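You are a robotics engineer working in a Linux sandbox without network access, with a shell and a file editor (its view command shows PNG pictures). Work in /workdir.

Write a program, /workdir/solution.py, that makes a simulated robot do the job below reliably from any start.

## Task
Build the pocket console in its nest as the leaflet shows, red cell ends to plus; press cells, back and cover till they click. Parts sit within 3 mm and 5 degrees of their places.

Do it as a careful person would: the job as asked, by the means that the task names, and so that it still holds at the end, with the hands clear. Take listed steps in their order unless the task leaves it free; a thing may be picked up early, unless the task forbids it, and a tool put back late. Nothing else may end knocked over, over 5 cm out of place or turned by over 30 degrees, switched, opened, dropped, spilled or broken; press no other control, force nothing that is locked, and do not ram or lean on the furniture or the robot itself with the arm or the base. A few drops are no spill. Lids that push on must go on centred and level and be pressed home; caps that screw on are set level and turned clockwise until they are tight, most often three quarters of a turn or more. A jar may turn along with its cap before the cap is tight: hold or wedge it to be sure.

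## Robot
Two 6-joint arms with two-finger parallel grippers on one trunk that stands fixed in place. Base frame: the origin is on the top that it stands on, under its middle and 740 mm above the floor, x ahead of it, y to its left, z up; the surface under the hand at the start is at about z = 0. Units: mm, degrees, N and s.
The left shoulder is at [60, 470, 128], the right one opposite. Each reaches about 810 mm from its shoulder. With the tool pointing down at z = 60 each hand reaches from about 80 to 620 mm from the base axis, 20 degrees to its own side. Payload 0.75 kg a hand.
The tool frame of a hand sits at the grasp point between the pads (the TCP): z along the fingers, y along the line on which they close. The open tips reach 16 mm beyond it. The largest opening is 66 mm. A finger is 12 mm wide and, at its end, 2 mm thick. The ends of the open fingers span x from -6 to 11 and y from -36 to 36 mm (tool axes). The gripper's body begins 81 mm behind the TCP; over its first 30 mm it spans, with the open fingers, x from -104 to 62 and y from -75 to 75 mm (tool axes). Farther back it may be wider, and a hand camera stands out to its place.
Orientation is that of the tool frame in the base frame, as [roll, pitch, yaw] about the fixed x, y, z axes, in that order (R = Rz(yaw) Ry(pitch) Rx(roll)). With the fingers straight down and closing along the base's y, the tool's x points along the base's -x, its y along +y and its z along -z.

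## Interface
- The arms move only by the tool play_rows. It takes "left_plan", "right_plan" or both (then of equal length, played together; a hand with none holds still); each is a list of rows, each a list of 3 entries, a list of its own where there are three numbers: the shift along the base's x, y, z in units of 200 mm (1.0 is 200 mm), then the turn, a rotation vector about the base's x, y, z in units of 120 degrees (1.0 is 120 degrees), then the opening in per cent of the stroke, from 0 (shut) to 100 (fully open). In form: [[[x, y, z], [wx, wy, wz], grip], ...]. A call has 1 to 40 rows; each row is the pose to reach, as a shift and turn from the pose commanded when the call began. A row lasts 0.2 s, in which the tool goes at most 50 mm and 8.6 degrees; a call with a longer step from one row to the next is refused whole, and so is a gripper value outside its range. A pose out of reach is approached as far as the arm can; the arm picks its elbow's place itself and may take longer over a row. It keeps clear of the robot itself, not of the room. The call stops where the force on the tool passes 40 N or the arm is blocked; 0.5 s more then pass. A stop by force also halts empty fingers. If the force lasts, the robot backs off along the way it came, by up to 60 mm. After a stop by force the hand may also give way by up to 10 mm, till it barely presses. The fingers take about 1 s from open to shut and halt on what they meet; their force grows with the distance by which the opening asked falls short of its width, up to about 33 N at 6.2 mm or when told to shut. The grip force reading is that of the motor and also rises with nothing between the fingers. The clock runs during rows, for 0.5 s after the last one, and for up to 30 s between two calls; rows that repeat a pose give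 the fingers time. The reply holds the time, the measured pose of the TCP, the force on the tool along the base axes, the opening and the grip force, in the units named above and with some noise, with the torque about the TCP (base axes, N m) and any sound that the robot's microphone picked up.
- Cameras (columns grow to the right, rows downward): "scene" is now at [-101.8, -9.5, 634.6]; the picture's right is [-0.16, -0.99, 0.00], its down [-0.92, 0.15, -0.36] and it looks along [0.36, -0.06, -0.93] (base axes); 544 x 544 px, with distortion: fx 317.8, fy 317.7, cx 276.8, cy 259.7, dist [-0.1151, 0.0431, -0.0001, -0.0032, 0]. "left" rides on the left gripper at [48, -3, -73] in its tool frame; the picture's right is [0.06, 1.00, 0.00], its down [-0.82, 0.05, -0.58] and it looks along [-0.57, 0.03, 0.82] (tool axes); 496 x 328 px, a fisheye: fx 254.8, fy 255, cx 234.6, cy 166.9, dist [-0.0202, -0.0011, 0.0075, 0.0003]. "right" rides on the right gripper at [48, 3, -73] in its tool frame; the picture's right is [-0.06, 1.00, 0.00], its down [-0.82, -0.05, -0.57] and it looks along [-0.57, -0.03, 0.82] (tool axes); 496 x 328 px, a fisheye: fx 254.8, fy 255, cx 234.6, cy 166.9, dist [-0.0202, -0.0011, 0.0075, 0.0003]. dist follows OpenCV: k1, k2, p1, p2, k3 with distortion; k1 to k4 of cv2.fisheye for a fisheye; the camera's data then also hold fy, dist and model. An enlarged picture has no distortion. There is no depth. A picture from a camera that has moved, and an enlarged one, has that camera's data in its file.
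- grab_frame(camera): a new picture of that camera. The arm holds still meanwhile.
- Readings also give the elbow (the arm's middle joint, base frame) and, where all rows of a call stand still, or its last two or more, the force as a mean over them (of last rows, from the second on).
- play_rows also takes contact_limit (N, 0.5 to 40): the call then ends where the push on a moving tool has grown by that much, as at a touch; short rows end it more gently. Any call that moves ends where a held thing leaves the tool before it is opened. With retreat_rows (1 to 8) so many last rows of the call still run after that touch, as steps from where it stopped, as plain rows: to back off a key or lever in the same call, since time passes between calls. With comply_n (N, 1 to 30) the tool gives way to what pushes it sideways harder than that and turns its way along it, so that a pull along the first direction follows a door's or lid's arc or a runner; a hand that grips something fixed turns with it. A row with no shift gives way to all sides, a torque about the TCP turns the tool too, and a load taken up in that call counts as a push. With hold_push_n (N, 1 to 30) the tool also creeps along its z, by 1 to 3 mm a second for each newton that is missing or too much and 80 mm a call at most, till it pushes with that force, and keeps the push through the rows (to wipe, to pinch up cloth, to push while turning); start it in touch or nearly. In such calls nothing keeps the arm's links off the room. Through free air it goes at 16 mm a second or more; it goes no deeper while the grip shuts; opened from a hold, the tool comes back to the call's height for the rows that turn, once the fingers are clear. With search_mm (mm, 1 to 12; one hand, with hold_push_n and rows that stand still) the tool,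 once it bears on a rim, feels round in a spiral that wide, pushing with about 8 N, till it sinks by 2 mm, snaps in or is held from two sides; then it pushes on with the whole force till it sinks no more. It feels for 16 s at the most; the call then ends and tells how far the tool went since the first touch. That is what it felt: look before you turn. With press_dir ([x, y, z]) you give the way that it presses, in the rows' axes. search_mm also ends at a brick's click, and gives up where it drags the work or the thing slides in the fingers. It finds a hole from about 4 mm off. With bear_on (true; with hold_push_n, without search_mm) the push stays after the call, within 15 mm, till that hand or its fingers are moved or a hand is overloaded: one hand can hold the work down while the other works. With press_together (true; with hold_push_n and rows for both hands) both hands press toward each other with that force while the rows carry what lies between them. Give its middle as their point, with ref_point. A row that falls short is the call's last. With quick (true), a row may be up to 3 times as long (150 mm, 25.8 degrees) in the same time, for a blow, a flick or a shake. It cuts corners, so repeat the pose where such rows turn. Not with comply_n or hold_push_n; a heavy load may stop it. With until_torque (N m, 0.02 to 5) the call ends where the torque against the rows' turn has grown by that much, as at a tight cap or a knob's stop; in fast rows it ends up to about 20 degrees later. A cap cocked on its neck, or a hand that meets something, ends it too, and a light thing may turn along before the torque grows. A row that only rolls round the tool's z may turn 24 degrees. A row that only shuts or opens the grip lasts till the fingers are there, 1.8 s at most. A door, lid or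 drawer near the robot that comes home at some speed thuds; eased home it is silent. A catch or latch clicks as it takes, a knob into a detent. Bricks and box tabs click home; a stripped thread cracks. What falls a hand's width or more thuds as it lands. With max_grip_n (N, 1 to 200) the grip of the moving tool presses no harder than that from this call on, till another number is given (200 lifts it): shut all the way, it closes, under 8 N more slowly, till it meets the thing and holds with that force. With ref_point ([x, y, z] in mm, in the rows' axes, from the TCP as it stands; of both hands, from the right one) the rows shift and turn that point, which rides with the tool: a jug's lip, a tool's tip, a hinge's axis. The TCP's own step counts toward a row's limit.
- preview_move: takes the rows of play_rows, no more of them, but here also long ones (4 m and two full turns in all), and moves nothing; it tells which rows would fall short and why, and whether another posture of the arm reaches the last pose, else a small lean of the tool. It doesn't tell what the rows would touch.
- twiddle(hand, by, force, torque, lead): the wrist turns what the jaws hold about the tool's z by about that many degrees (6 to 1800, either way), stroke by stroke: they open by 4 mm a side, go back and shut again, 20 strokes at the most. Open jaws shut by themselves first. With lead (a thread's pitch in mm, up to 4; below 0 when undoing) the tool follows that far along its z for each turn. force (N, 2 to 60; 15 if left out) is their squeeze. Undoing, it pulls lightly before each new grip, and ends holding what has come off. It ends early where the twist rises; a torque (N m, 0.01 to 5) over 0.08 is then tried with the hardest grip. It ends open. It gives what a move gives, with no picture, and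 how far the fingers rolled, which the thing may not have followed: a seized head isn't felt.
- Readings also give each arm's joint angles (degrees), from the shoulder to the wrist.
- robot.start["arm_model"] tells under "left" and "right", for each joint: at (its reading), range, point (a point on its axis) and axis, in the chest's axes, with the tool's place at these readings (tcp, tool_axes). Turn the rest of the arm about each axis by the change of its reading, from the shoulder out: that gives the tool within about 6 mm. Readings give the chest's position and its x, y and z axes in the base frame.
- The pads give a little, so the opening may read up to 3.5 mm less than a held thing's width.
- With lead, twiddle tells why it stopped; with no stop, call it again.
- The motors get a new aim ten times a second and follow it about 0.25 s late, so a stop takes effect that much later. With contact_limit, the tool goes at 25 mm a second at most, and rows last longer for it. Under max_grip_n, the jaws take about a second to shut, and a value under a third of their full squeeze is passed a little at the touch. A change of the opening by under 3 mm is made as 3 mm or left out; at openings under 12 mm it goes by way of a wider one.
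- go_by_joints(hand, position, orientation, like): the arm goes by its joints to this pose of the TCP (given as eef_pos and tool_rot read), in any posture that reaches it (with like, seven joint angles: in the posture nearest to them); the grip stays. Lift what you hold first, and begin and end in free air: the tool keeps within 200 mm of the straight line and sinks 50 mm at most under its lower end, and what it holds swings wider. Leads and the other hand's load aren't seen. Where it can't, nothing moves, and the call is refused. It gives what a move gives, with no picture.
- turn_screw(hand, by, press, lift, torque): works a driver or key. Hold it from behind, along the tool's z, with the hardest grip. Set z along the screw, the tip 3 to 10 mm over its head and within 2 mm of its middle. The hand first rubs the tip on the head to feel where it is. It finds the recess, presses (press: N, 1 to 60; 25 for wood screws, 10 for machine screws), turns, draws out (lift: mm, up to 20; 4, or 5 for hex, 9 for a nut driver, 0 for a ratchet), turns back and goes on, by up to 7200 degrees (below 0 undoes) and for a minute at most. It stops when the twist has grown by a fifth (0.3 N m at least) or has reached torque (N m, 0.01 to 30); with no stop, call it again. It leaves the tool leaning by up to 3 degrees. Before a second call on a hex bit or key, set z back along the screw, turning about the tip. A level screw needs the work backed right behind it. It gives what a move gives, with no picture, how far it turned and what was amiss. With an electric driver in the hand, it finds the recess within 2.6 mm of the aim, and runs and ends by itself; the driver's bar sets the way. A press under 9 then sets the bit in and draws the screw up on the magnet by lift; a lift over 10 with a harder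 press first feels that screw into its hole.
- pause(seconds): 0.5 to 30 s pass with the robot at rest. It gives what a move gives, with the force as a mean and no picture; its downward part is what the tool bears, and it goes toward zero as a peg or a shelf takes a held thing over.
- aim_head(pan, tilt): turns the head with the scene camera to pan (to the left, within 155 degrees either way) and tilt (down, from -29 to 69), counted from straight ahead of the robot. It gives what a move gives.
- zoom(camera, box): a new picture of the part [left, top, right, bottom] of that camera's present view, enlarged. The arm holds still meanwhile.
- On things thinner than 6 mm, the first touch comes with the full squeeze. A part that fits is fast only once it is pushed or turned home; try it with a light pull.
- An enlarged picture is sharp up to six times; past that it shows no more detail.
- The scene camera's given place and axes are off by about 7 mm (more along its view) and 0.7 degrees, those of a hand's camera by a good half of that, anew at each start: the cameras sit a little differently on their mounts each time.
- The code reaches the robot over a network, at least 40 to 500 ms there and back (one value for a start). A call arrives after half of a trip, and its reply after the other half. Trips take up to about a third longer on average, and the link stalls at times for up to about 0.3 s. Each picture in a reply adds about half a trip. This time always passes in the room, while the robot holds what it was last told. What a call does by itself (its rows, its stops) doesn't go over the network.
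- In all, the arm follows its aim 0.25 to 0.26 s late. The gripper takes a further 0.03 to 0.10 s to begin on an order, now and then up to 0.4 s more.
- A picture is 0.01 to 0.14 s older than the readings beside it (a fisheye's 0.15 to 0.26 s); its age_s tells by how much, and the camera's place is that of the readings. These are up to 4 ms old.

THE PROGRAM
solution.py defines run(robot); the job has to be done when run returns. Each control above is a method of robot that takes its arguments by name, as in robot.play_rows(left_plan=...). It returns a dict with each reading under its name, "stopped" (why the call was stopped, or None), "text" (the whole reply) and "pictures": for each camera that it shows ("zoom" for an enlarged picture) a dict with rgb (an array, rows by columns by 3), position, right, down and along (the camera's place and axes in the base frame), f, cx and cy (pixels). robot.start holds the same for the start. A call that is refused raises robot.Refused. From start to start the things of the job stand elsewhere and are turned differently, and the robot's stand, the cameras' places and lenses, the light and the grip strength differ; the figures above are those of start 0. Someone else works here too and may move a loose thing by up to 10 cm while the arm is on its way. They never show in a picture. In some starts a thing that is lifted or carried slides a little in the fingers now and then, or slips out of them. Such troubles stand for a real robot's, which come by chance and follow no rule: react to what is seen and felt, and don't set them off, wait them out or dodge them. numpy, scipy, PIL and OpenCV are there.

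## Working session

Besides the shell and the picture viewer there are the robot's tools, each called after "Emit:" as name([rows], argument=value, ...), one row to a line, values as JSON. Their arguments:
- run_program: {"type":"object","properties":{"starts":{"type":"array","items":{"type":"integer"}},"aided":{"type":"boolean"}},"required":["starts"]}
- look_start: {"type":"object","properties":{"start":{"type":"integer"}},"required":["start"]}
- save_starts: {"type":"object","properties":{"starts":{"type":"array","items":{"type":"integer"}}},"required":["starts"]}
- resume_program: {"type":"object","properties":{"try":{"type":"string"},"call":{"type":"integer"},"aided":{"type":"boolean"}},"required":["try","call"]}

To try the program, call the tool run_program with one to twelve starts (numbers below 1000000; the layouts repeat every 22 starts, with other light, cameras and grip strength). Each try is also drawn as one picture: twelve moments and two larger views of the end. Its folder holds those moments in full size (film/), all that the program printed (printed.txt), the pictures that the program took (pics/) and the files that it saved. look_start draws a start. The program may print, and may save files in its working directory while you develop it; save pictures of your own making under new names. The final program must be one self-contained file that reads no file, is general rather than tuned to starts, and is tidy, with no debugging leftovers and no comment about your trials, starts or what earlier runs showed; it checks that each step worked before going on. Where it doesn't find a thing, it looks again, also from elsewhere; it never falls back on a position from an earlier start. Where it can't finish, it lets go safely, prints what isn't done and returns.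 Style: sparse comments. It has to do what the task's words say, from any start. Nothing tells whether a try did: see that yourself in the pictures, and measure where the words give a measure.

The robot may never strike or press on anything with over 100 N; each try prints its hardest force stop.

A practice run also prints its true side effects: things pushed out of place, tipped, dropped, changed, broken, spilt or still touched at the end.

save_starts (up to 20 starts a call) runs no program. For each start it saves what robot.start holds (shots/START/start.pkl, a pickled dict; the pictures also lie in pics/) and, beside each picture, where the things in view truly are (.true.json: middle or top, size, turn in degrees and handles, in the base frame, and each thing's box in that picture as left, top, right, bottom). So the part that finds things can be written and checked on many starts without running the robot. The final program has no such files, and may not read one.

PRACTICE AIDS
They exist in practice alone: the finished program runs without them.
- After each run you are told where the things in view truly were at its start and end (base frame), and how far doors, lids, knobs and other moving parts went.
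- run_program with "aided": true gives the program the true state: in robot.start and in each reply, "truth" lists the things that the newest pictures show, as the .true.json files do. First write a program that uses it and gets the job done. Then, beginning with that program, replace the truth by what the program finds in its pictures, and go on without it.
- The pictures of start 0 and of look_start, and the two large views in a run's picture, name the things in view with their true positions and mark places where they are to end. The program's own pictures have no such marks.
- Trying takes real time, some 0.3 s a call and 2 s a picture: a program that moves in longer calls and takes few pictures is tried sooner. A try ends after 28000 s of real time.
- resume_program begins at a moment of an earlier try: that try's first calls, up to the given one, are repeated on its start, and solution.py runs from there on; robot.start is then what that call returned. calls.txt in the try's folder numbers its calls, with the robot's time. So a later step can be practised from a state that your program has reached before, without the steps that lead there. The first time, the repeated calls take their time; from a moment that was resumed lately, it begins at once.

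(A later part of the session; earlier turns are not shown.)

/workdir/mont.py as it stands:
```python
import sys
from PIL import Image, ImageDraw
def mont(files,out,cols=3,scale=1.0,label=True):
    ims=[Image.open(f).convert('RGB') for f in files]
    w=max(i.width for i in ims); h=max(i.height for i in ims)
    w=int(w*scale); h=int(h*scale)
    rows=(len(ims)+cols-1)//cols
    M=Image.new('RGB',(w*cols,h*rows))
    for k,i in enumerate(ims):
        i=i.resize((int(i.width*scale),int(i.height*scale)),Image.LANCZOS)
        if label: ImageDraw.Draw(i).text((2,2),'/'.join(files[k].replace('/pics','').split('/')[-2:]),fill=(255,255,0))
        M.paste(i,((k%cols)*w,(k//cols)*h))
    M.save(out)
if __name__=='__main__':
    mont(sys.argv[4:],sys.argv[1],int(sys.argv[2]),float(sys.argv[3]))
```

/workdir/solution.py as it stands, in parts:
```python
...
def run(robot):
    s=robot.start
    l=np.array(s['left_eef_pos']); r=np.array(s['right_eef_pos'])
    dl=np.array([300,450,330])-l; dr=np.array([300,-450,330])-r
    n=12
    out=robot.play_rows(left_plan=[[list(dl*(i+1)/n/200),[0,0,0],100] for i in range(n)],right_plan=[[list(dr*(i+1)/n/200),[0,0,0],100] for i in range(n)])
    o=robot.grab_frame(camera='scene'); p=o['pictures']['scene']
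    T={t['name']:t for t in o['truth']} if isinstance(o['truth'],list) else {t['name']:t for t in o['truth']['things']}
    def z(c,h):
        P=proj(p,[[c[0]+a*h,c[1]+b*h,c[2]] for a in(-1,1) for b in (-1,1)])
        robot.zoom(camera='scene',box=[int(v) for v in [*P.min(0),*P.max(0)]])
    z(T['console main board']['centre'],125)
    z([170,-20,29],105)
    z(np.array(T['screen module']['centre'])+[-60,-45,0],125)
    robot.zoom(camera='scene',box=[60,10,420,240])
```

View /workdir/v/a.png

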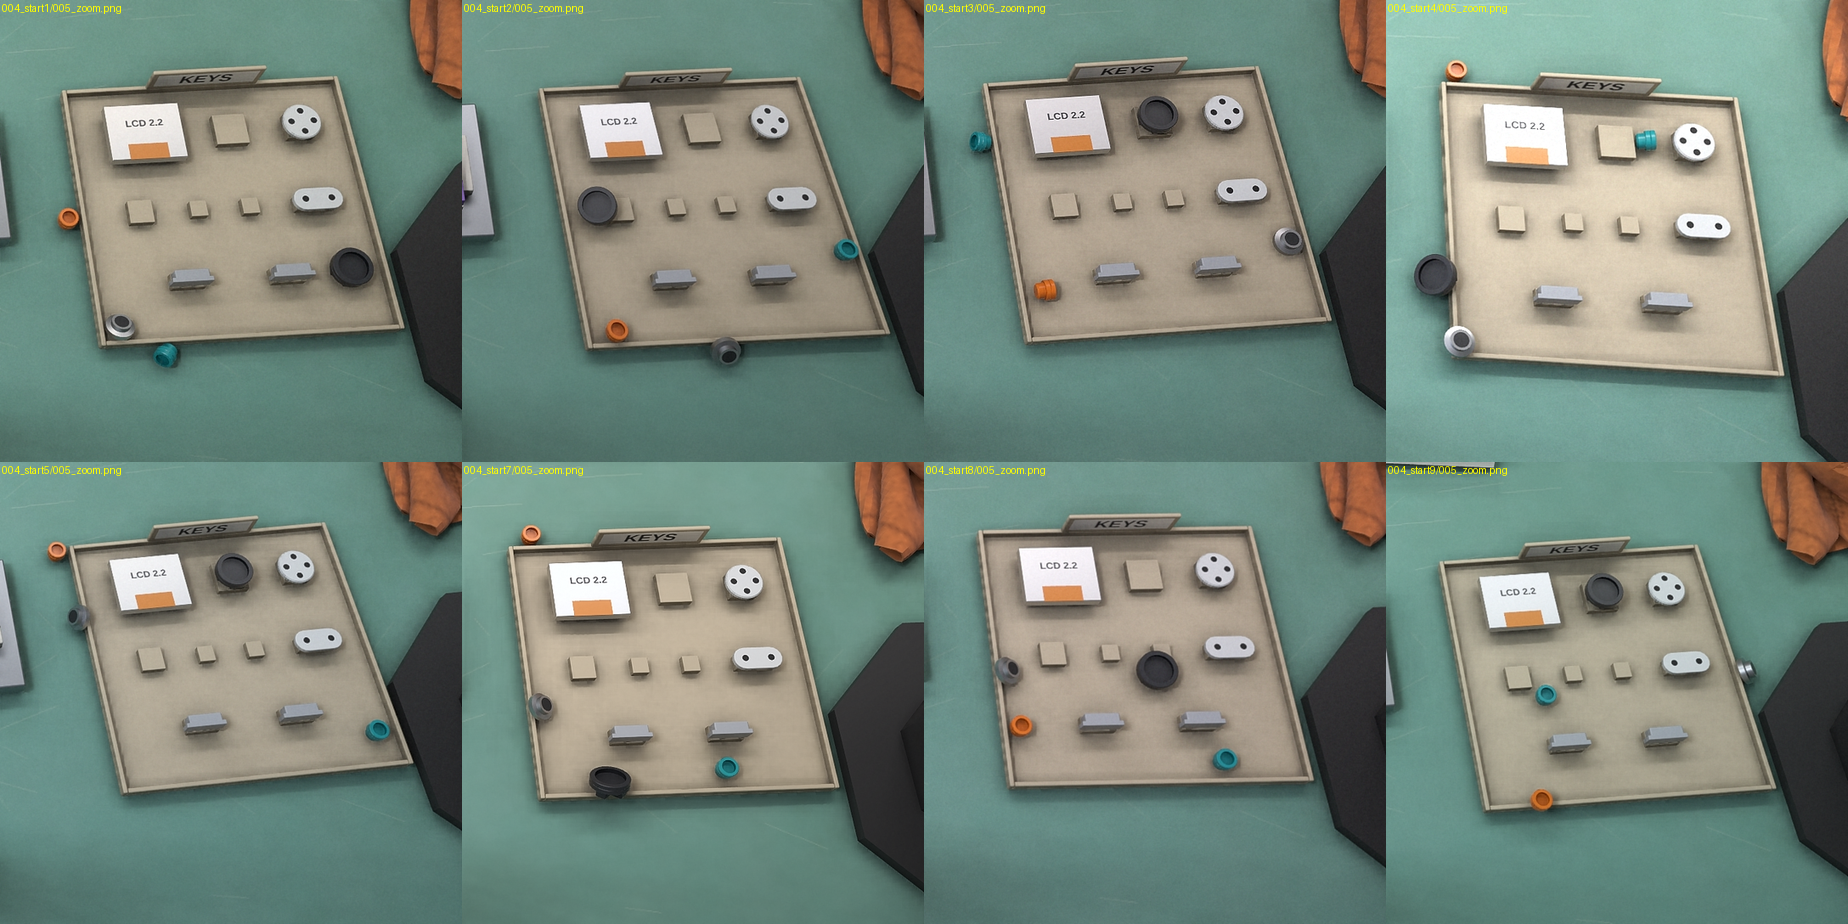

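View /workdir/v/b.png

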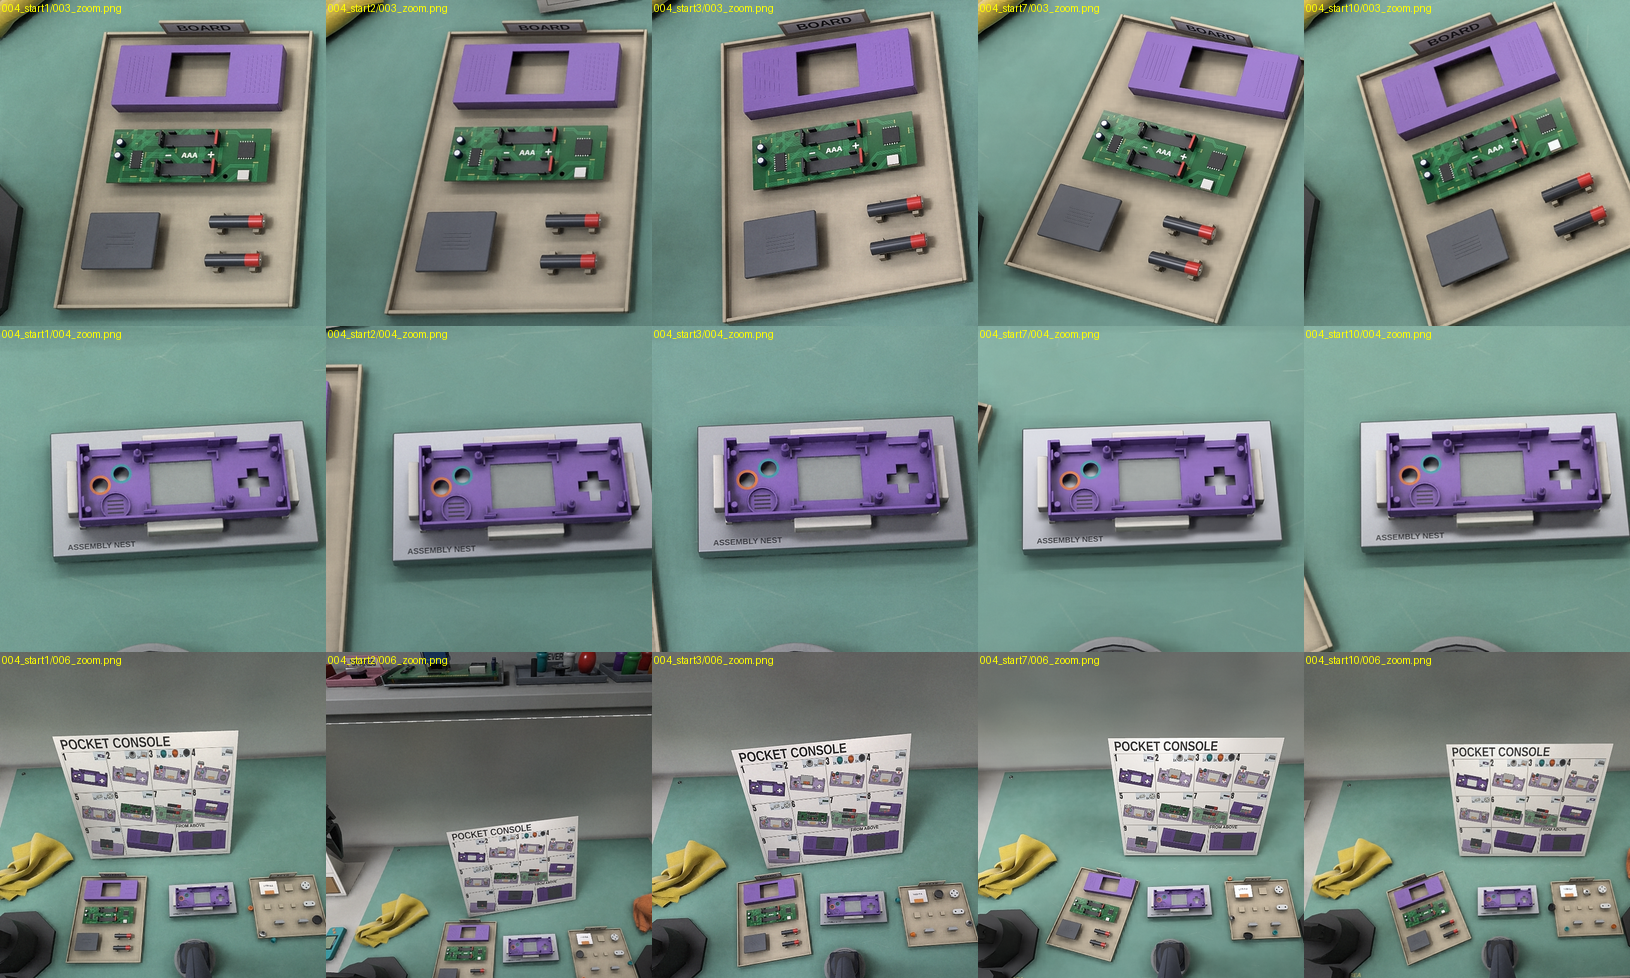

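```bash
cd /workdir; mkdir -p src exp; cat > src/a_geom.py <<'EOF'
import cv2
import numpy as np
from scipy import ndimage
from scipy.optimize import least_squares
from scipy.spatial.transform import Rotation


# ---------------------------------------------------------------- geometry

def rot(vector_deg):
    return cv2.Rodrigues(np.radians(np.asarray(vector_deg, float)))[0]


def rotvec(R):
    return np.degrees(Rotation.from_matrix(R[:3, :3]).as_rotvec())


def pose(p=(0, 0, 0), R=None):
    T = np.eye(4)
    T[:3, 3] = p
    if R is not None:
        T[:3, :3] = R
    return T


def turn(x=0.0, y=0.0, z=0.0):
    return pose(R=rot([x, y, z]))


def shift(x=0.0, y=0.0, z=0.0):
    return pose([x, y, z])


def inv(T):
    return pose(-T[:3, :3].T @ T[:3, 3], T[:3, :3].T)


def apply(T, points):
    return np.asarray(points, float) @ T[:3, :3].T + T[:3, 3]


def unit(v):
    v = np.asarray(v, float)
    return v / np.maximum(np.linalg.norm(v, axis=-1, keepdims=True), 1e-12)


def wrap(angle, period=360.0):
    return (angle + period / 2) % period - period / 2


def heading(T):
    return np.degrees(np.arctan2(T[1, 0] - T[0, 1], T[0, 0] + T[1, 1]))


def lean(T):
    return np.degrees(np.arccos(np.clip(T[2, 2], -1, 1)))


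def between(a, b):
    axis = np.cross(a, b)
    return rot(unit(axis) * np.degrees(np.arctan2(np.linalg.norm(axis), np.dot(a, b))))


def blend(A, B, s):
    return pose(A[:3, 3] + s * (B[:3, 3] - A[:3, 3]), rot(s * rotvec(B[:3, :3] @ A[:3, :3].T)) @ A[:3, :3])


def gap(A, B):
    return np.concatenate([B[:3, 3] - A[:3, 3], rotvec(B[:3, :3] @ A[:3, :3].T)])


def nudge(T, d):
    return pose(T[:3, 3] + d[:3], rot(d[3:]) @ T[:3, :3])


DOWN = turn(y=180)
EOF
cat > exp/lib0.py <<'EOF'
import pickle
def cam_T(p):
    R=np.array([p['right'],p['down'],p['along']]).T
    u,_,v=np.linalg.svd(R)
    return pose(p['position'],u@v)
def tool_T(r,side):
    return pose(r[side+'_eef_pos'],Rotation.from_euler('xyz',r[side+'_tool_rot'],degrees=True).as_matrix())
class Rig:
    def __init__(s,robot):
        s.robot=robot; s.r=robot.start; s.cmd={k:tool_T(s.r,k) for k in('left','right')}; s.grip={'left':100,'right':100}; s.log=[]; s.n=0
    def call(s,name,**kw):
        o=getattr(s.robot,name)(**kw); s.n+=1
        if 'left_eef_pos' in o: s.r=o
        s.log.append(dict(n=s.n,name=name,kw=kw,cmd={k:v.copy() for k,v in s.cmd.items()},out={k:v for k,v in o.items() if k not in('pictures',)},tool={k:s.T(k) for k in s.cmd}))
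        return o
    def T(s,side): return tool_T(s.r,side)
    def go(s,side,T,grip=None,step=30,hold=0,**kw):
        A=s.cmd[side]; d=gap(A,T); n=int(max(1,np.ceil(np.linalg.norm(d[:3])/step),np.ceil(np.linalg.norm(d[3:])/7)))
        if grip is not None: s.grip[side]=grip
        rows=[[list(d[:3]*(i+1)/n/200),list(d[3:]*(i+1)/n/120),s.grip[side]] for i in range(n)]
        rows+=[rows[-1]]*hold
        s.cmd[side]=T
        o=s.call('play_rows',**{side+'_plan':rows},**kw)
        if o['stopped']: print('stopped',o['stopped'])
        return o
    def save(s): pickle.dump(s.log,open('log.pkl','wb'))
def down(x,y,z,yaw=0,tilt=0,roll=0): return shift(x,y,z)@turn(z=yaw)@turn(y=tilt)@turn(x=roll)@DOWN
np.set_printoptions(precision=2,suppress=True,linewidth=200)
EOF
cat > exp/e1.py <<'EOF'
def run(robot):
    g=Rig(robot)
    g.go('left',down(250,400,250))
    g.go('right',down(200,-30,150))
    T0=down(200,-30,100)
    g.go('right',T0)
    def rep(tag): print(tag,gap(T0,g.cmd['right']),gap(T0,g.T('right')),np.array(g.r['right_joint angles']),np.array(g.r['right_ft_force']))
    rep('a')
    for i in range(3): g.call('pause',seconds=1.0); rep('p')
    g.call('grab_frame',camera='right'); g.call('zoom',camera='right',box=[90,0,400,205])
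    for ax in range(6):
        for v in [1,2,3,4,5,6,8,7,6,5,4,3,2,1,0,-2,-4,0]:
            d=np.zeros(6); d[ax]=v*(1 if ax<3 else .5)
            g.go('right',nudge(T0,d)); rep(f'ax{ax}')
    g.save()
EOF
cat src/a_geom.py exp/lib0.py exp/e1.py > solution.py
```

```text
(no output)
```

Emit:
run_program(starts=[0])

```text
start 0: the program ran to its end; ended at 130 s after 116 calls; force stops 0; side effects: none; picture: runs/005_start0/film.png
truly, at the start (base frame, mm): screen module middle [192.0, -219.0, 14.0], turned -90.0 degrees; small speaker middle [95.0, -337.0, 8.0], turned 138.0 degrees; cross keycap middle [139.0, -371.0, 8.0], turned -45.0 degrees; round orange keycap middle [59.0, -238.0, 10.0], turned 62.0 degrees; round teal keycap middle [86.0, -182.0, 10.0], turned -112.0 degrees; shoulder keycap middle [90.0, -231.0, 15.0], turned -90.0 degrees; shoulder keycap middle [90.0, -295.0, 15.0], turned -90.0 degrees; round contact pad middle [194.0, -325.0, 13.0], turned -90.0 degrees; oval contact pad middle [138.0, -323.0, 13.0], turned -90.0 degrees; console main board middle [145.0, 195.0, 20.0], turned -94.0 degrees; small cell middle [84.0, 153.0, 14.0], turned -94.0 degrees; small cell middle [52.0, 155.0, 14.0], turned -94.0 degrees; console back middle [219.0, 190.0, 12.0], turned -94.0 degrees; battery cover middle [75.0, 246.0, 15.0], turned -94.0 degrees; pocket console leaflet middle [428.0, 59.0, 133.0], turned -94.0 degrees; console face middle [170.0, -30.0, 29.0], turned -90.0 degrees
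truly, at the end (base frame, mm): screen module middle [192.0, -219.0, 14.0], turned -90.0 degrees; small speaker middle [95.0, -337.0, 8.0], turned 138.0 degrees; cross keycap middle [139.0, -371.0, 8.0], turned -45.0 degrees; round orange keycap middle [59.0, -238.0, 10.0], turned 62.0 degrees; round teal keycap middle [86.0, -182.0, 10.0], turned -112.0 degrees; shoulder keycap middle [90.0, -231.0, 15.0], turned -90.0 degrees; shoulder keycap middle [90.0, -295.0, 15.0], turned -90.0 degrees; round contact pad middle [194.0, -325.0, 13.0], turned -90.0 degrees; oval contact pad middle [138.0, -323.0, 13.0], turned -90.0 degrees; console main board middle [145.0, 195.0, 20.0], turned -94.0 degrees; small cell middle [84.0, 153.0, 14.0], turned -94.0 degrees; small cell middle [52.0, 155.0, 14.0], turned -94.0 degrees; console back middle [219.0, 190.0, 12.0], turned -94.0 degrees; battery cover middle [75.0, 246.0, 15.0], turned -94.0 degrees; console face middle [170.0, -30.0, 29.0], turned -90.0 degrees; assembly nest middle [170.0, -30.0, 13.0], turned -90.0 degrees
.5  0.  83.2 -0.2 74.2 72.4] [3.9 9.6 2.1]
ax4 [ 0.  0.  0.  0. -1.  0.] [-1.4  -2.5  -6.9  -1.2  -1.1   0.09] [73.  23.5  0.  83.2 -1.4 74.  73.3] [ 4.  11.1  3. ]
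ax4 [ 0.  0.  0.  0. -2.  0.] [-0.7  -2.4  -8.4  -1.1  -1.8   0.08] [73.3 23.5  0.  83.6 -2.1 73.5 73.7] [ 5.3 13.7  2.3]
ax4 [0. 0. 0. 0. 0. 0.] [-3.  -3.2 -8.4 -1.1 -0.2  0.1] [72.8 23.5  0.  83.5 -0.5 73.9 72.8] [-2.  -4.9 -4.1]
ax5 [0.  0.  0.  0.  0.  0.5] [-2.5 -3.4 -8.1 -1.1 -0.2  0.5] [72.8 23.5  0.  83.5 -0.5 74.  72.4] [-1.8 -5.3 -3.3]
ax5 [0. 0. 0. 0. 0. 1.] [-2.8  -3.6  -7.9  -1.2  -0.11  1.  ] [72.7 23.5  0.  83.5 -0.4 74.1 71.8] [-2.  -6.2 -3.8]
ax5 [0.  0.  0.  0.  0.  1.5] [-2.4  -3.7  -7.4  -1.2  -0.21  1.2 ] [72.7 23.5  0.  83.4 -0.6 74.2 71.6] [-0.8 -5.8 -3.9]
ax5 [0. 0. 0. 0. 0. 2.] [-2.9  -3.6  -7.1  -1.2  -0.12  1.6 ] [72.7 23.5  0.  83.4 -0.4 74.3 71.2] [-2.7 -9.8 -4.7]
ax5 [0.  0.  0.  0.  0.  2.5] [-2.8  -3.3  -7.   -1.1  -0.02  2.3 ] [72.7 23.5  0.  83.3 -0.4 74.3 70.5] [1.  0.8 0.1]
ax5 [0. 0. 0. 0. 0. 3.] [-2.7  -2.7  -6.9  -1.   -0.02  2.8 ] [72.7 23.5  0.  83.3 -0.3 74.1 69.9] [-1.8 -5.4 -3.1]
ax5 [0. 0. 0. 0. 0. 4.] [-2.1  -2.8  -6.7  -0.99 -0.23  3.7 ] [72.7 23.5  0.  83.3 -0.5 74.1 69.1] [-1.6 -1.6 -1.1]
ax5 [0.  0.  0.  0.  0.  3.5] [-1.8  -2.8  -6.6  -0.99 -0.23  3.6 ] [72.7 23.5  0.  83.3 -0.5 74.1 69.1] [ 0.  -1.4 -0.9]
ax5 [0. 0. 0. 0. 0. 3.] [-2.2  -2.7  -6.5  -0.9  -0.13  3.3 ] [72.7 23.5  0.  83.3 -0.4 74.1 69.4] [1.7 5.4 0.7]
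ax5 [0.  0.  0.  0.  0.  2.5] [-2.   -2.8  -6.5  -1.   -0.22  2.4 ] [72.7 23.5  0.  83.3 -0.5 74.1 70.3] [-1.3 -1.4 -1. ]
ax5 [0. 0. 0. 0. 0. 2.] [-2.   -2.7  -6.5  -1.   -0.22  2.  ] [72.7 23.5  0.  83.3 -0.5 74.1 70.8] [2.7 6.7 0.9]
ax5 [0.  0.  0.  0.  0.  1.5] [-2.1  -2.8  -6.5  -0.9  -0.11  1.8 ] [72.7 23.5  0.  83.3 -0.4 74.1 70.9] [ 0.   4.3 -0.1]
ax5 [0. 0. 0. 0. 0. 1.] [-1.8  -2.9  -6.6  -1.   -0.21  1.2 ] [72.7 23.4  0.  83.3 -0.5 74.1 71.5] [1.2 5.  0.4]
ax5 [0.  0.  0.  0.  0.  0.5] [-1.7  -3.   -6.6  -1.   -0.21  0.7 ] [72.7 23.4  0.  83.3 -0.5 74.1 72.1] [-0.5 -1.2  0.3]
ax5 [0. 0. 0. 0. 0. 0.] [-2.1 -2.8 -6.5 -0.9 -0.1  0.4] [72.7 23.4  0.  83.3 -0.4 74.1 72.3] [1.3 5.3 0.8]
ax5 [ 0.  0.  0.  0.  0. -1.] [-1.7  -3.1  -6.6  -1.   -0.29 -0.8 ] [72.7 23.4  0.  83.3 -0.5 74.1 73.5] [2.3 6.2 1.9]
ax5 [ 0.  0.  0.  0.  0. -2.] [-2.2  -3.   -6.6  -0.9  -0.19 -1.5 ] [72.7 23.4  0.  83.4 -0.4 74.1 74.2] [ 1.8  2.8 -1.6]
ax5 [0. 0. 0. 0. 0. 0.] [-1.6 -3.2 -6.6 -1.  -0.3 -0.3] [72.7 23.4  0.  83.4 -0.6 74.1 73.1] [1.4 5.5 1.7]
```

```bash
cd /workdir; d=$(ls -d runs/* | tail -1); ls $d $d/pics; cat $d/printed.txt | sed 's/  */ /g'
```

```text
runs/005_start0:
calls.txt
film
film.png
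log.pkl
pics
printed.txt
solution.py

runs/005_start0/pics:
000_left.json
000_left.png
000_right.json
000_right.png
000_scene.json
000_scene.png
009_right.json
009_right.png
010_zoom.json
010_zoom.png
a [0. 0. 0. 0. 0. 0.] [-2.7 -1.8 4.7 0. -0.4 0.2] [72.8 22.3 0. 82.8 -0.4 74.8 72.6] [2.4 3.3 4.9]
p [0. 0. 0. 0. 0. 0.] [-2.8 -2.2 3.2 -0.1 -0.4 0.3] [72.8 22.4 0. 83. -0.4 74.6 72.6] [0.8 1.1 4.2]
p [0. 0. 0. 0. 0. 0.] [-2.9 -2.4 2.7 -0.2 -0.4 0.3] [72.8 22.5 0. 83. -0.4 74.6 72.6] [ 0.8 -0.1 4.4]
p [0. 0. 0. 0. 0. 0.] [-3. -2.4 2. -0.3 -0.4 0.3] [72.8 22.5 0. 83.1 -0.4 74.6 72.6] [ 0.3 -1. 3.2]
ax0 [1. 0. 0. 0. 0. 0.] [-3. -2.5 1.5 -0.3 -0.4 0.3] [72.8 22.5 0. 83.1 -0.4 74.5 72.6] [-0.6 -2.9 3.6]
ax0 [2. 0. 0. 0. 0. 0.] [-3. -2.7 0.4 -0.5 -0.3 0.3] [72.8 22.7 0. 83.1 -0.4 74.5 72.6] [-3.5 -8.8 0.3]
ax0 [3. 0. 0. 0. 0. 0.] [-1.8 -3. 0.1 -0.5 -0.3 0.2] [72.7 22.7 0. 83.1 -0.4 74.5 72.5] [ -4.8 -11. -0.1]
ax0 [4. 0. 0. 0. 0. 0.] [-0.5 -3.1 0.4 -0.4 -0.3 0.2] [72.5 22.8 0. 83. -0.4 74.5 72.4] [ -4.5 -11.1 -0.3]
ax0 [5. 0. 0. 0. 0. 0.] [ 1.4 -3.7 -0.4 -0.5 -0.3 0.2] [72.2 22.9 0. 83. -0.4 74.5 72.1] [ -4.6 -11.7 0.4]
ax0 [6. 0. 0. 0. 0. 0.] [ 2.9 -4. -0.5 -0.5 -0.3 0.2] [72.1 22.9 0. 83. -0.4 74.5 71.9] [-3.1 -8.6 1.3]
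ax0 [8. 0. 0. 0. 0. 0.] [ 5. -4.1 -1.6 -0.6 -0.3 0.2] [71.8 23.1 0. 82.9 -0.4 74.5 71.7] [ -6.3 -16.6 -2.9]
ax0 [7. 0. 0. 0. 0. 0.] [ 5.2 -3.9 -1.4 -0.5 -0.3 0.2] [71.8 23.1 0. 82.8 -0.4 74.5 71.7] [ -5.1 -13.9 -2.7]
ax0 [6. 0. 0. 0. 0. 0.] [ 4.8 -3.6 -1.3 -0.5 -0.3 0.2] [71.9 23.1 0. 82.8 -0.4 74.5 71.7] [-2.2 -5.4 1.4]
ax0 [5. 0. 0. 0. 0. 0.] [ 3.2 -3.2 -1.3 -0.5 -0.3 0.2] [72.1 23.1 0. 82.8 -0.4 74.5 71.9] [-1.2 -4.4 1.3]
ax0 [4. 0. 0. 0. 0. 0.] [ 3.1 -3.1 -1.4 -0.5 -0.3 0.2] [72.1 23.1 0. 82.7 -0.4 74.5 71.9] [-1.4 -4.6 1.8]
ax0 [3. 0. 0. 0. 0. 0.] [ 2.7 -2.9 -1.5 -0.5 -0.3 0.2] [72.1 23.2 0. 82.7 -0.4 74.5 72. ] [-1.9 -8.1 -0.2]
ax0 [2. 0. 0. 0. 0. 0.] [ 1.5 -2.2 -1.6 -0.5 -0.3 0.2] [72.3 23.2 0. 82.7 -0.4 74.5 72.1] [ 0.6 -0.5 2.1]
ax0 [1. 0. 0. 0. 0. 0.] [ 1.2 -2.1 -1.7 -0.5 -0.3 0.2] [72.3 23.2 0. 82.7 -0.5 74.5 72.2] [-0.1 -0.9 2.1]
ax0 [0. 0. 0. 0. 0. 0.] [-0.3 -2. -1.9 -0.5 -0.3 0.3] [72.5 23.2 0. 82.8 -0.5 74.5 72.3] [0.3 1.6 2.5]
ax0 [-2. 0. 0. 0. 0. 0.] [-2.4 -1.2 -1.9 -0.6 -0.3 0.3] [72.8 23.2 0. 82.8 -0.5 74.5 72.6] [ 0.4 -1.4 1.6]
ax0 [-4. 0. 0. 0. 0. 0.] [-3.9 -1. -2.2 -0.6 -0.3 0.2] [73. 23.2 0. 82.8 -0.5 74.5 72.8] [3. 8.1 4.8]
ax0 [0. 0. 0. 0. 0. 0.] [-1.6 -2. -2.5 -0.6 -0.3 0.2] [72.7 23.2 0. 82.9 -0.5 74.5 72.5] [-0.5 2.7 1.7]
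ax1 [0. 1. 0. 0. 0. 0.] [-1.5 -2.1 -2.5 -0.6 -0.3 0.2] [72.7 23.2 0. 82.9 -0.5 74.5 72.5] [-3.5 -7.8 -1.1]
ax1 [0. 2. 0. 0. 0. 0.] [-1.5 -1.9 -2.4 -0.6 -0.3 0.2] [72.7 23.2 0. 82.8 -0.5 74.5 72.5] [ -5.7 -15.6 -3.2]
ax1 [0. 3. 0. 0. 0. 0.] [-1.4 -1.6 -2.2 -0.6 -0.3 0.2] [72.7 23.2 0. 82.8 -0.5 74.5 72.5] [ -4.6 -16.1 -3.3]
ax1 [0. 4. 0. 0. 0. 0.] [-1. 0.8 -2.5 -0.5 -0.4 0.2] [72.7 23.6 0. 82.2 -0.5 74.6 72.5] [ -5.2 -17.4 -3.6]
ax1 [0. 5. 0. 0. 0. 0.] [-1.4 0.9 -1.7 -0.5 -0.3 0.3] [72.8 23.6 0. 82. -0.5 74.7 72.6] [ -4.8 -16.9 -3. ]
ax1 [0. 6. 0. 0. 0. 0.] [-2.2 1.7 -2. -0.5 -0.4 0.3] [72.9 23.7 0. 82. -0.5 74.7 72.7] [ -4.4 -15.6 -2.4]
ax1 [0. 8. 0. 0. 0. 0.] [-1.3 4.7 -2.7 -0.5 -0.4 0.3] [72.9 24.3 0. 81.1 -0.5 75. 72.7] [ -3.6 -17. -3.3]
ax1 [0. 7. 0. 0. 0. 0.] [-1.3 4.9 -2.6 -0.5 -0.4 0.3] [72.9 24.3 0. 81.1 -0.5 75. 72.7] [-0.7 -2.5 1.4]
ax1 [0. 6. 0. 0. 0. 0.] [-1.3 4.9 -2.7 -0.5 -0.4 0.3] [72.9 24.3 0. 81.1 -0.5 75. 72.7] [0.4 2.6 2.2]
ax1 [0. 5. 0. 0. 0. 0.] [-1.5 4.5 -3.1 -0.6 -0.3 0.3] [72.9 24.4 0. 81.2 -0.5 75. 72.7] [2.9 8. 3.4]
ax1 [0. 4. 0. 0. 0. 0.] [-1.4 3.8 -3.8 -0.7 -0.3 0.3] [72.9 24.4 0. 81.3 -0.5 75. 72.7] [ 2.6 10.2 2.9]
ax1 [0. 3. 0. 0. 0. 0.] [-1.9 2.1 -5.5 -1. -0.2 0.3] [72.9 24.3 0. 81.6 -0.5 75. 72.7] [ 3. 10.5 3.1]
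ax1 [0. 2. 0. 0. 0. 0.] [-2.4 0.6 -7.4 -1.3 -0.1 0.2] [72.9 24.3 0. 82. -0.5 74.8 72.7] [ 3.5 13.2 3.3]
ax1 [0. 1. 0. 0. 0. 0.] [-2.4 -0.1 -8.3 -1.4 -0.1 0.2] [72.9 24.3 0. 82.2 -0.5 74.7 72.7] [ 4.4 14.3 2.8]
ax1 [0. 0. 0. 0. 0. 0.] [ -3.1 -2.1 -10.8 -1.6 -0. 0.2] [72.8 24.3 0. 82.8 -0.5 74.5 72.7] [ 4.2 15.9 1.7]
ax1 [ 0. -2. 0. 0. 0. 0.] [ -2.8 -4.1 -13.2 -1.9 0.1 0.2] [72.8 24.3 0. 83.3 -0.5 74.3 72.6] [ 5.5 17.7 1. ]
ax1 [ 0. -4. 0. 0. 0. 0.] [ -3. -5.7 -14.8 -2.1 0.1 0.2] [72.7 24.2 0. 83.8 -0.5 74.1 72.6] [ 5.5 18.2 0.4]
ax1 [0. 0. 0. 0. 0. 0.] [ -2.8 -5.1 -14.1 -2. 0.1 0.2] [72.7 24.1 0. 83.7 -0.5 74.1 72.6] [-2. -6.4 -5.8]
ax2 [0. 0. 1. 0. 0. 0.] [ -2.7 -4.4 -12.1 -1.9 0.1 0.2] [72.7 24.1 0. 83.3 -0.5 74.4 72.6] [-3. -7.1 -6.3]
ax2 [0. 0. 2. 0. 0. 0.] [ -2.4 -4. -11.5 -1.8 0.1 0.2] [72.7 24.1 0. 83.2 -0.5 74.5 72.6] [-2.7 -7.5 -6. ]
ax2 [0. 0. 3. 0. 0. 0.] [ -2.2 -3.7 -10.3 -1.8 -0. 0.2] [72.7 24.1 0. 83. -0.5 74.7 72.6] [-3.3 -6.9 -6.8]
ax2 [0. 0. 4. 0. 0. 0.] [-2.3 -4.1 -9.8 -2. 0.1 0.2] [72.7 24.1 0. 82.9 -0.5 74.9 72.6] [-1.7 -5.5 -6.8]
ax2 [0. 0. 5. 0. 0. 0.] [-2.4 -3.9 -8.6 -1.9 0.1 0.2] [72.7 24.1 0. 82.8 -0.5 75. 72.5] [-3.1 -7.1 -6.7]
ax2 [0. 0. 6. 0. 0. 0.] [-2.3 -3.9 -8.2 -1.9 0.1 0.2] [72.7 24. 0. 82.7 -0.5 75.1 72.5] [-1.5 -3. -5.6]
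ax2 [0. 0. 8. 0. 0. 0.] [-2.6 -4.3 -7.3 -2.1 0.1 0.2] [72.7 24. 0. 82.5 -0.5 75.5 72.5] [-2.1 -5.5 -8.2]
ax2 [0. 0. 7. 0. 0. 0.] [-2.5 -4. -6.8 -2. 0.1 0.2] [72.7 24. 0. 82.5 -0.5 75.5 72.5] [-0.9 -2.5 -4.4]
ax2 [0. 0. 6. 0. 0. 0.] [-2.1 -3.8 -6.4 -2. 0.1 0.2] [72.7 24. 0. 82.4 -0.5 75.5 72.5] [-1.3 -3. -3.1]
ax2 [0. 0. 5. 0. 0. 0.] [-2. -3.5 -6. -1.9 0.1 0.2] [72.7 24. 0. 82.4 -0.5 75.5 72.5] [-0.8 -1.5 -3.6]
ax2 [0. 0. 4. 0. 0. 0.] [-2.1 -2.8 -5.9 -1.6 -0. 0.2] [72.7 23.9 0. 82.4 -0.5 75.3 72.5] [1.6 6.1 0.9]
ax2 [0. 0. 3. 0. 0. 0.] [-2. -2.3 -5.9 -1.5 -0.1 0.2] [72.7 23.9 0. 82.4 -0.5 75.1 72.5] [3. 9.4 1.5]
ax2 [0. 0. 2. 0. 0. 0.] [-1.8 -2.2 -6.5 -1.4 -0.1 0.2] [72.7 23.9 0. 82.5 -0.5 74.8 72.5] [ 4.3 13.7 2.1]
ax2 [0. 0. 1. 0. 0. 0.] [-1.9 -2.6 -7. -1.4 -0.1 0.2] [72.7 23.9 0. 82.7 -0.5 74.8 72.5] [ 3.6 11.5 3.1]
ax2 [0. 0. 0. 0. 0. 0.] [-1.9 -2.2 -7. -1.3 -0.1 0.2] [72.7 23.9 0. 82.7 -0.5 74.6 72.5] [ 4. 12.2 2.5]
ax2 [ 0. 0. -2. 0. 0. 0.] [-1.7 -1.7 -7.8 -1.1 -0.2 0.2] [72.7 23.9 0. 82.9 -0.5 74.3 72.5] [ 4.5 11.8 3.8]
ax2 [ 0. 0. -4. 0. 0. 0.] [-1.6 -2. -9.4 -1.1 -0.2 0.2] [72.7 23.9 0. 83.2 -0.5 73.9 72.5] [ 3.1 11.9 4.1]
ax2 [0. 0. 0. 0. 0. 0.] [-1.7 -2.6 -9.3 -1.2 -0.1 0.2] [72.7 23.8 0. 83.2 -0.5 74.1 72.5] [-1.1 -0.8 -4.2]
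ax3 [0. 0. 0. 0.5 0. 0. ] [-1.7 -2.6 -9.3 -1.2 -0. 0.3] [72.6 23.8 0. 83.2 -0.3 74.1 72.4] [ 2.9 12.1 1.5]
ax3 [ 0. 0. 0. 1. -0. 0.] [ -2.4 -2.6 -12.8 -0.8 0.1 0. ] [72.6 23.8 0. 84. -0.1 73.1 72.6] [ 4.5 17. 2.2]
ax3 [0. 0. 0. 1.5 0. 0. ] [ -2.1 -2.4 -15.2 -0.4 -0. 0.1] [72.5 23.8 0. 84.5 -0.1 72.1 72.4] [ 5.6 17.4 0.8]
ax3 [0. 0. 0. 2. 0. 0.] [ -2.1 -2.7 -15.3 -0. 0.1 0.1] [72.4 23.5 0. 85. 0.2 71.5 72.2] [ 4.9 17.5 0.6]
ax3 [ 0. 0. 0. 2.5 -0. 0. ] [ -1.7 -2.6 -14.2 0.5 0. 0.1] [72.4 23.1 0. 85.4 0.2 71. 72.1] [ 6.3 18.8 0.1]
ax3 [ 0. 0. 0. 3. -0. 0.] [ -2.5 -2.1 -14. 1. 0.2 0.1] [72.3 22.9 0. 85.7 0.6 70.5 72. ] [ 4.9 17.4 0.7]
ax3 [0. 0. 0. 4. 0. 0.] [ -2.6 -2.6 -13.9 1.9 -0.1 0.1] [72.3 22.2 0. 86.8 0.6 69.2 72. ] [ 5.3 18.3 -0.2]
ax3 [ 0. 0. 0. 3.5 0. -0. ] [ -2.8 -3.8 -14.1 1.7 0.2 0.1] [72.2 22.2 0. 86.9 0.8 69.4 71.8] [ 1. 3.5 -4.4]
ax3 [ 0. 0. 0. 3. -0. 0.] [ -2.7 -4.4 -13.6 1.5 0.2 0.1] [72.2 22.1 0. 86.8 0.8 69.7 71.8] [ 0.4 -0.4 -5.5]
ax3 [ 0. 0. 0. 2.5 -0. 0. ] [ -2.3 -4.9 -10.6 1.1 0.1 0.2] [72.2 22.1 0. 86.3 0.5 70.7 71.8] [-3.3 -8.2 -5.8]
ax3 [0. 0. 0. 2. 0. 0.] [-2.1 -5.6 -9.5 0.8 0. 0.1] [72.3 22.1 0. 86. 0.3 71.2 72. ] [ -2.8 -10. -4.6]
ax3 [0. 0. 0. 1.5 0. 0. ] [-1.6 -5.2 -7.4 0.7 -0.2 0.1] [72.3 22.1 0. 85.6 0.1 71.6 72.1] [ -2.6 -11.6 -3.8]
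ax3 [ 0. 0. 0. 1. -0. 0.] [-2.7 -4.9 -5.6 0.4 -0.4 0.1] [72.6 22.1 0. 85.3 -0.2 72.1 72.4] [ -3.6 -13.3 -4.7]
ax3 [0. 0. 0. 0.5 0. 0. ] [-2.4 -4.6 -1.9 0.1 -0.3 0.1] [72.6 22.2 0. 84.4 -0.2 73.3 72.4] [ -5.2 -15.6 -3.7]
ax3 [0. 0. 0. 0. 0. 0.] [-2.4 -5.1 -1.9 -0.2 -0.5 0.1] [72.7 22.3 0. 84.2 -0.5 73.6 72.6] [ -4.2 -16.6 -3.1]
ax3 [ 0. 0. 0. -1. -0. -0.] [-2.2 -5.1 -1.6 -1.2 -0.3 0.1] [72.7 22.9 0. 83.2 -0.6 75. 72.7] [ -5.1 -16.4 -2.8]
ax3 [ 0. 0. 0. -2. 0. -0.] [-1.9 -5.4 -2.2 -2.1 -0.2 0.1] [72.7 23.5 0. 82.3 -0.8 76.1 72.8] [ -4.7 -16.5 -3.3]
ax3 [0. 0. 0. 0. 0. 0.] [-2.1 -2.7 -5.3 -1.1 -0.2 -0. ] [72.7 23.5 0. 82.9 -0.5 74.6 72.8] [ 3.3 11.8 3.8]
ax4 [0. 0. 0. 0. 0.5 0. ] [-3.2 -2.6 -5.6 -1. 0.3 0.1] [72.6 23.5 0. 83. 0. 74.5 72.5] [0.9 5.4 0.4]
ax4 [0. 0. 0. 0. 1. 0.] [-3. -2.8 -5.6 -1. 0.4 0.1] [72.6 23.5 0. 83. 0.1 74.5 72.4] [0.5 4. 1. ]
ax4 [0. 0. 0. 0. 1.5 0. ] [-2.8 -2.9 -5.7 -0.8 1. 0.11] [72.3 23.5 0. 83. 0.7 74.5 71.9] [1.7 5.2 0.6]
ax4 [0. 0. 0. 0. 2. 0.] [-2.8 -3.4 -5.6 -0.8 1.6 0.01] [72. 23.5 0. 83. 1.3 74.7 71.6] [-3.5 -7.3 -1.5]
ax4 [0. 0. 0. 0. 2.5 0. ] [-2.8 -3.4 -5.4 -0.6 2.1 0.01] [71.7 23.5 0. 83. 1.9 74.8 71.1] [-0.8 -1.6 0.2]
ax4 [0. 0. 0. 0. 3. 0.] [-2.9 -4.1 -5.1 -0.7 2.7 0.12] [71.5 23.5 0. 82.9 2.5 75.1 70.7] [ -5.2 -14.2 -4.5]
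ax4 [0. 0. 0. 0. 4. 0.] [-3.4 -4.6 -4.6 -0.7 3.3 0.12] [71.3 23.6 0. 82.8 3.1 75.5 70.3] [ -4.6 -14.2 -4. ]
ax4 [0. 0. 0. 0. 3.5 0. ] [-3.4 -4.3 -4.2 -0.7 3.3 0.12] [71.3 23.6 0. 82.7 3.1 75.5 70.3] [ -5.5 -13.1 -3.8]
ax4 [0. 0. 0. 0. 3. 0.] [-2.7 -4. -4.3 -0.6 3.2 0.12] [71.3 23.6 0. 82.7 2.9 75.4 70.3] [-1.5 -4. 0.1]
ax4 [0. 0. 0. 0. 2.5 0. ] [-1.7 -4.1 -4.4 -0.8 2.4 0.12] [71.5 23.6 0. 82.7 2.1 75.3 70.8] [-2.1 -3.3 0.6]
ax4 [0. 0. 0. 0. 2. 0.] [-1.8 -3.3 -4.4 -0.7 2.1 0.11] [71.7 23.6 0. 82.7 1.9 75.1 71. ] [1.5 4.5 1.6]
ax4 [0. 0. 0. 0. 1.5 0. ] [-1.8 -2.6 -4.5 -0.7 1.4 0.11] [72. 23.6 0. 82.7 1.2 74.8 71.5] [1.4 5.1 2. ]
ax4 [0. 0. 0. 0. 1. 0.] [-1.2 -2.1 -5.1 -0.7 0.7 0.1] [72.2 23.6 0. 82.8 0.5 74.5 71.9] [ 3.8 10.3 3.6]
ax4 [0. 0. 0. 0. 0.5 0. ] [-1.2 -2.3 -5.3 -0.7 0.7 0.1] [72.2 23.6 0. 82.9 0.5 74.5 71.9] [3.9 9.9 2.8]
ax4 [0. 0. 0. 0. 0. 0.] [-1.3 -2.8 -6.8 -0.9 -0. 0.1] [72.5 23.5 0. 83.2 -0.2 74.2 72.4] [3.9 9.6 2.1]
ax4 [ 0. 0. 0. 0. -1. 0.] [-1.4 -2.5 -6.9 -1.2 -1.1 0.09] [73. 23.5 0. 83.2 -1.4 74. 73.3] [ 4. 11.1 3. ]
ax4 [ 0. 0. 0. 0. -2. 0.] [-0.7 -2.4 -8.4 -1.1 -1.8 0.08] [73.3 23.5 0. 83.6 -2.1 73.5 73.7] [ 5.3 13.7 2.3]
ax4 [0. 0. 0. 0. 0. 0.] [-3. -3.2 -8.4 -1.1 -0.2 0.1] [72.8 23.5 0. 83.5 -0.5 73.9 72.8] [-2. -4.9 -4.1]
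ax5 [0. 0. 0. 0. 0. 0.5] [-2.5 -3.4 -8.1 -1.1 -0.2 0.5] [72.8 23.5 0. 83.5 -0.5 74. 72.4] [-1.8 -5.3 -3.3]
ax5 [0. 0. 0. 0. 0. 1.] [-2.8 -3.6 -7.9 -1.2 -0.11 1. ] [72.7 23.5 0. 83.5 -0.4 74.1 71.8] [-2. -6.2 -3.8]
ax5 [0. 0. 0. 0. 0. 1.5] [-2.4 -3.7 -7.4 -1.2 -0.21 1.2 ] [72.7 23.5 0. 83.4 -0.6 74.2 71.6] [-0.8 -5.8 -3.9]
ax5 [0. 0. 0. 0. 0. 2.] [-2.9 -3.6 -7.1 -1.2 -0.12 1.6 ] [72.7 23.5 0. 83.4 -0.4 74.3 71.2] [-2.7 -9.8 -4.7]
ax5 [0. 0. 0. 0. 0. 2.5] [-2.8 -3.3 -7. -1.1 -0.02 2.3 ] [72.7 23.5 0. 83.3 -0.4 74.3 70.5] [1. 0.8 0.1]
ax5 [0. 0. 0. 0. 0. 3.] [-2.7 -2.7 -6.9 -1. -0.02 2.8 ] [72.7 23.5 0. 83.3 -0.3 74.1 69.9] [-1.8 -5.4 -3.1]
ax5 [0. 0. 0. 0. 0. 4.] [-2.1 -2.8 -6.7 -0.99 -0.23 3.7 ] [72.7 23.5 0. 83.3 -0.5 74.1 69.1] [-1.6 -1.6 -1.1]
ax5 [0. 0. 0. 0. 0. 3.5] [-1.8 -2.8 -6.6 -0.99 -0.23 3.6 ] [72.7 23.5 0. 83.3 -0.5 74.1 69.1] [ 0. -1.4 -0.9]
ax5 [0. 0. 0. 0. 0. 3.] [-2.2 -2.7 -6.5 -0.9 -0.13 3.3 ] [72.7 23.5 0. 83.3 -0.4 74.1 69.4] [1.7 5.4 0.7]
ax5 [0. 0. 0. 0. 0. 2.5] [-2. -2.8 -6.5 -1. -0.22 2.4 ] [72.7 23.5 0. 83.3 -0.5 74.1 70.3] [-1.3 -1.4 -1. ]
ax5 [0. 0. 0. 0. 0. 2.] [-2. -2.7 -6.5 -1. -0.22 2. ] [72.7 23.5 0. 83.3 -0.5 74.1 70.8] [2.7 6.7 0.9]
ax5 [0. 0. 0. 0. 0. 1.5] [-2.1 -2.8 -6.5 -0.9 -0.11 1.8 ] [72.7 23.5 0. 83.3 -0.4 74.1 70.9] [ 0. 4.3 -0.1]
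ax5 [0. 0. 0. 0. 0. 1.] [-1.8 -2.9 -6.6 -1. -0.21 1.2 ] [72.7 23.4 0. 83.3 -0.5 74.1 71.5] [1.2 5. 0.4]
ax5 [0. 0. 0. 0. 0. 0.5] [-1.7 -3. -6.6 -1. -0.21 0.7 ] [72.7 23.4 0. 83.3 -0.5 74.1 72.1] [-0.5 -1.2 0.3]
ax5 [0. 0. 0. 0. 0. 0.] [-2.1 -2.8 -6.5 -0.9 -0.1 0.4] [72.7 23.4 0. 83.3 -0.4 74.1 72.3] [1.3 5.3 0.8]
ax5 [ 0. 0. 0. 0. 0. -1.] [-1.7 -3.1 -6.6 -1. -0.29 -0.8 ] [72.7 23.4 0. 83.3 -0.5 74.1 73.5] [2.3 6.2 1.9]
ax5 [ 0. 0. 0. 0. 0. -2.] [-2.2 -3. -6.6 -0.9 -0.19 -1.5 ] [72.7 23.4 0. 83.4 -0.4 74.1 74.2] [ 1.8 2.8 -1.6]
ax5 [0. 0. 0. 0. 0. 0.] [-1.6 -3.2 -6.6 -1. -0.3 -0.3] [72.7 23.4 0. 83.4 -0.6 74.1 73.1] [1.4 5.5 1.7]
```

```bash
cd /workdir; cat > src/b_kin.py <<'EOF'


class Chain:
    """The six moving joints of one arm, in the base frame."""

    def __init__(self, model, chest):
        live = [i for i, (low, high) in enumerate(model["range"]) if high > low]
        self.live = live
        self.at = np.array(model["at"])[live]
        self.range = np.array(model["range"])[live]
        self.point = apply(chest, np.array(model["point"])[live])
        self.axis = unit(np.array(model["axis"])[live] @ chest[:3, :3].T)
        axes = Rotation.from_matrix(np.array(model["tool_axes"]).T).as_matrix()
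        self.tool = chest @ pose(model["tcp"], axes)

    def forward(self, q):
        T, points, axes = np.eye(4), [], []
        for point, axis, angle in zip(self.point, self.axis, q - self.at):
            points.append(apply(T, point))
            axes.append(T[:3, :3] @ axis)
            R = rot(axis * angle)
            T = T @ pose(point - R @ point, R)
        T = T @ self.tool
        axes = np.array(axes)
        jacobian = np.vstack([np.radians(np.cross(axes, T[:3, 3] - points)).T, axes.T])
        return T, jacobian

    def fk(self, q):
        return self.forward(q)[0]

    def ik(self, T, q):
        q = np.array(q, float)
        for _ in range(60):
            now, jacobian = self.forward(q)
            step = np.linalg.lstsq(jacobian, gap(now, T), rcond=1e-5)[0]
            size = np.abs(step).max()
            q += step * min(1.0, 15.0 / max(size, 1e-9))
            if size < 1e-4:
                break
        return q
EOF
cat > dev.py <<'EOF'
import pickle,json,glob,sys,os
for f in ['src/a_geom.py','src/b_kin.py','exp/lib0.py']: exec(open('/workdir/'+f).read())
def start(s): return pickle.load(open(f'/workdir/shots/{s}/start.pkl','rb'))
def chain(st,side): return Chain(st['arm_model'][side],pose([0,0,128]))
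EOF
cat > an1.py <<'EOF'
from dev import *
import matplotlib; matplotlib.use('Agg'); import matplotlib.pyplot as plt
L=pickle.load(open('runs/005_start0/log.pkl','rb')); ch=chain(start(0),'right')
Q=[];C=[];TA=[];E=[];Q2=[]
for l in L[1:]:
    o=l['out']
    if 'right_eef_pos' not in o: continue
    q=np.array(o['right_joint angles'])[ch.live]; T,J=ch.forward(q)
    E.append(gap(T,l['tool']['right']))
    Q2.append(ch.ik(l['tool']['right'],q))
    Q.append(q); C.append(ch.ik(l['cmd']['right'],q))
    W=np.r_[o['right_ft_force'],o['right_ft_torque']]
    Jm=J.copy(); Jm[:3]*=180/np.pi/1000
    TA.append(Jm.T@W)
Q,C,TA,E,Q2=map(np.array,(Q,C,TA,E,Q2))
print(E.mean(0),E.std(0),(Q2-Q).std(0))
fig,ax=plt.subplots(6,2,figsize=(16,14),gridspec_kw=dict(width_ratios=[3,1]))
for j in range(6):
    ax[j,0].plot(C[1:,j],'.-');ax[j,0].plot(Q2[1:,j],'.-');ax[j,1].plot((C-Q2)[1:,j],TA[1:,j],'.'); ax[j,0].grid(); ax[j,1].grid()
    print(j,np.polyfit((C-Q2)[1:,j],TA[1:,j],1))
plt.tight_layout();plt.savefig('v/a.png',dpi=90)
EOF
python3 an1.py; python3 mont.py v/b.png 2 1.5 runs/005_start0/pics/009_right.png runs/005_start0/pics/010_zoom.png
```

```text
Traceback (most recent call last):
  File "/workdir/an1.py", line 2, in <module>
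    import matplotlib; matplotlib.use('Agg'); import matplotlib.pyplot as plt
    ^^^^^^^^^^^^^^^^^
ModuleNotFoundError: No module named 'matplotlib'
```

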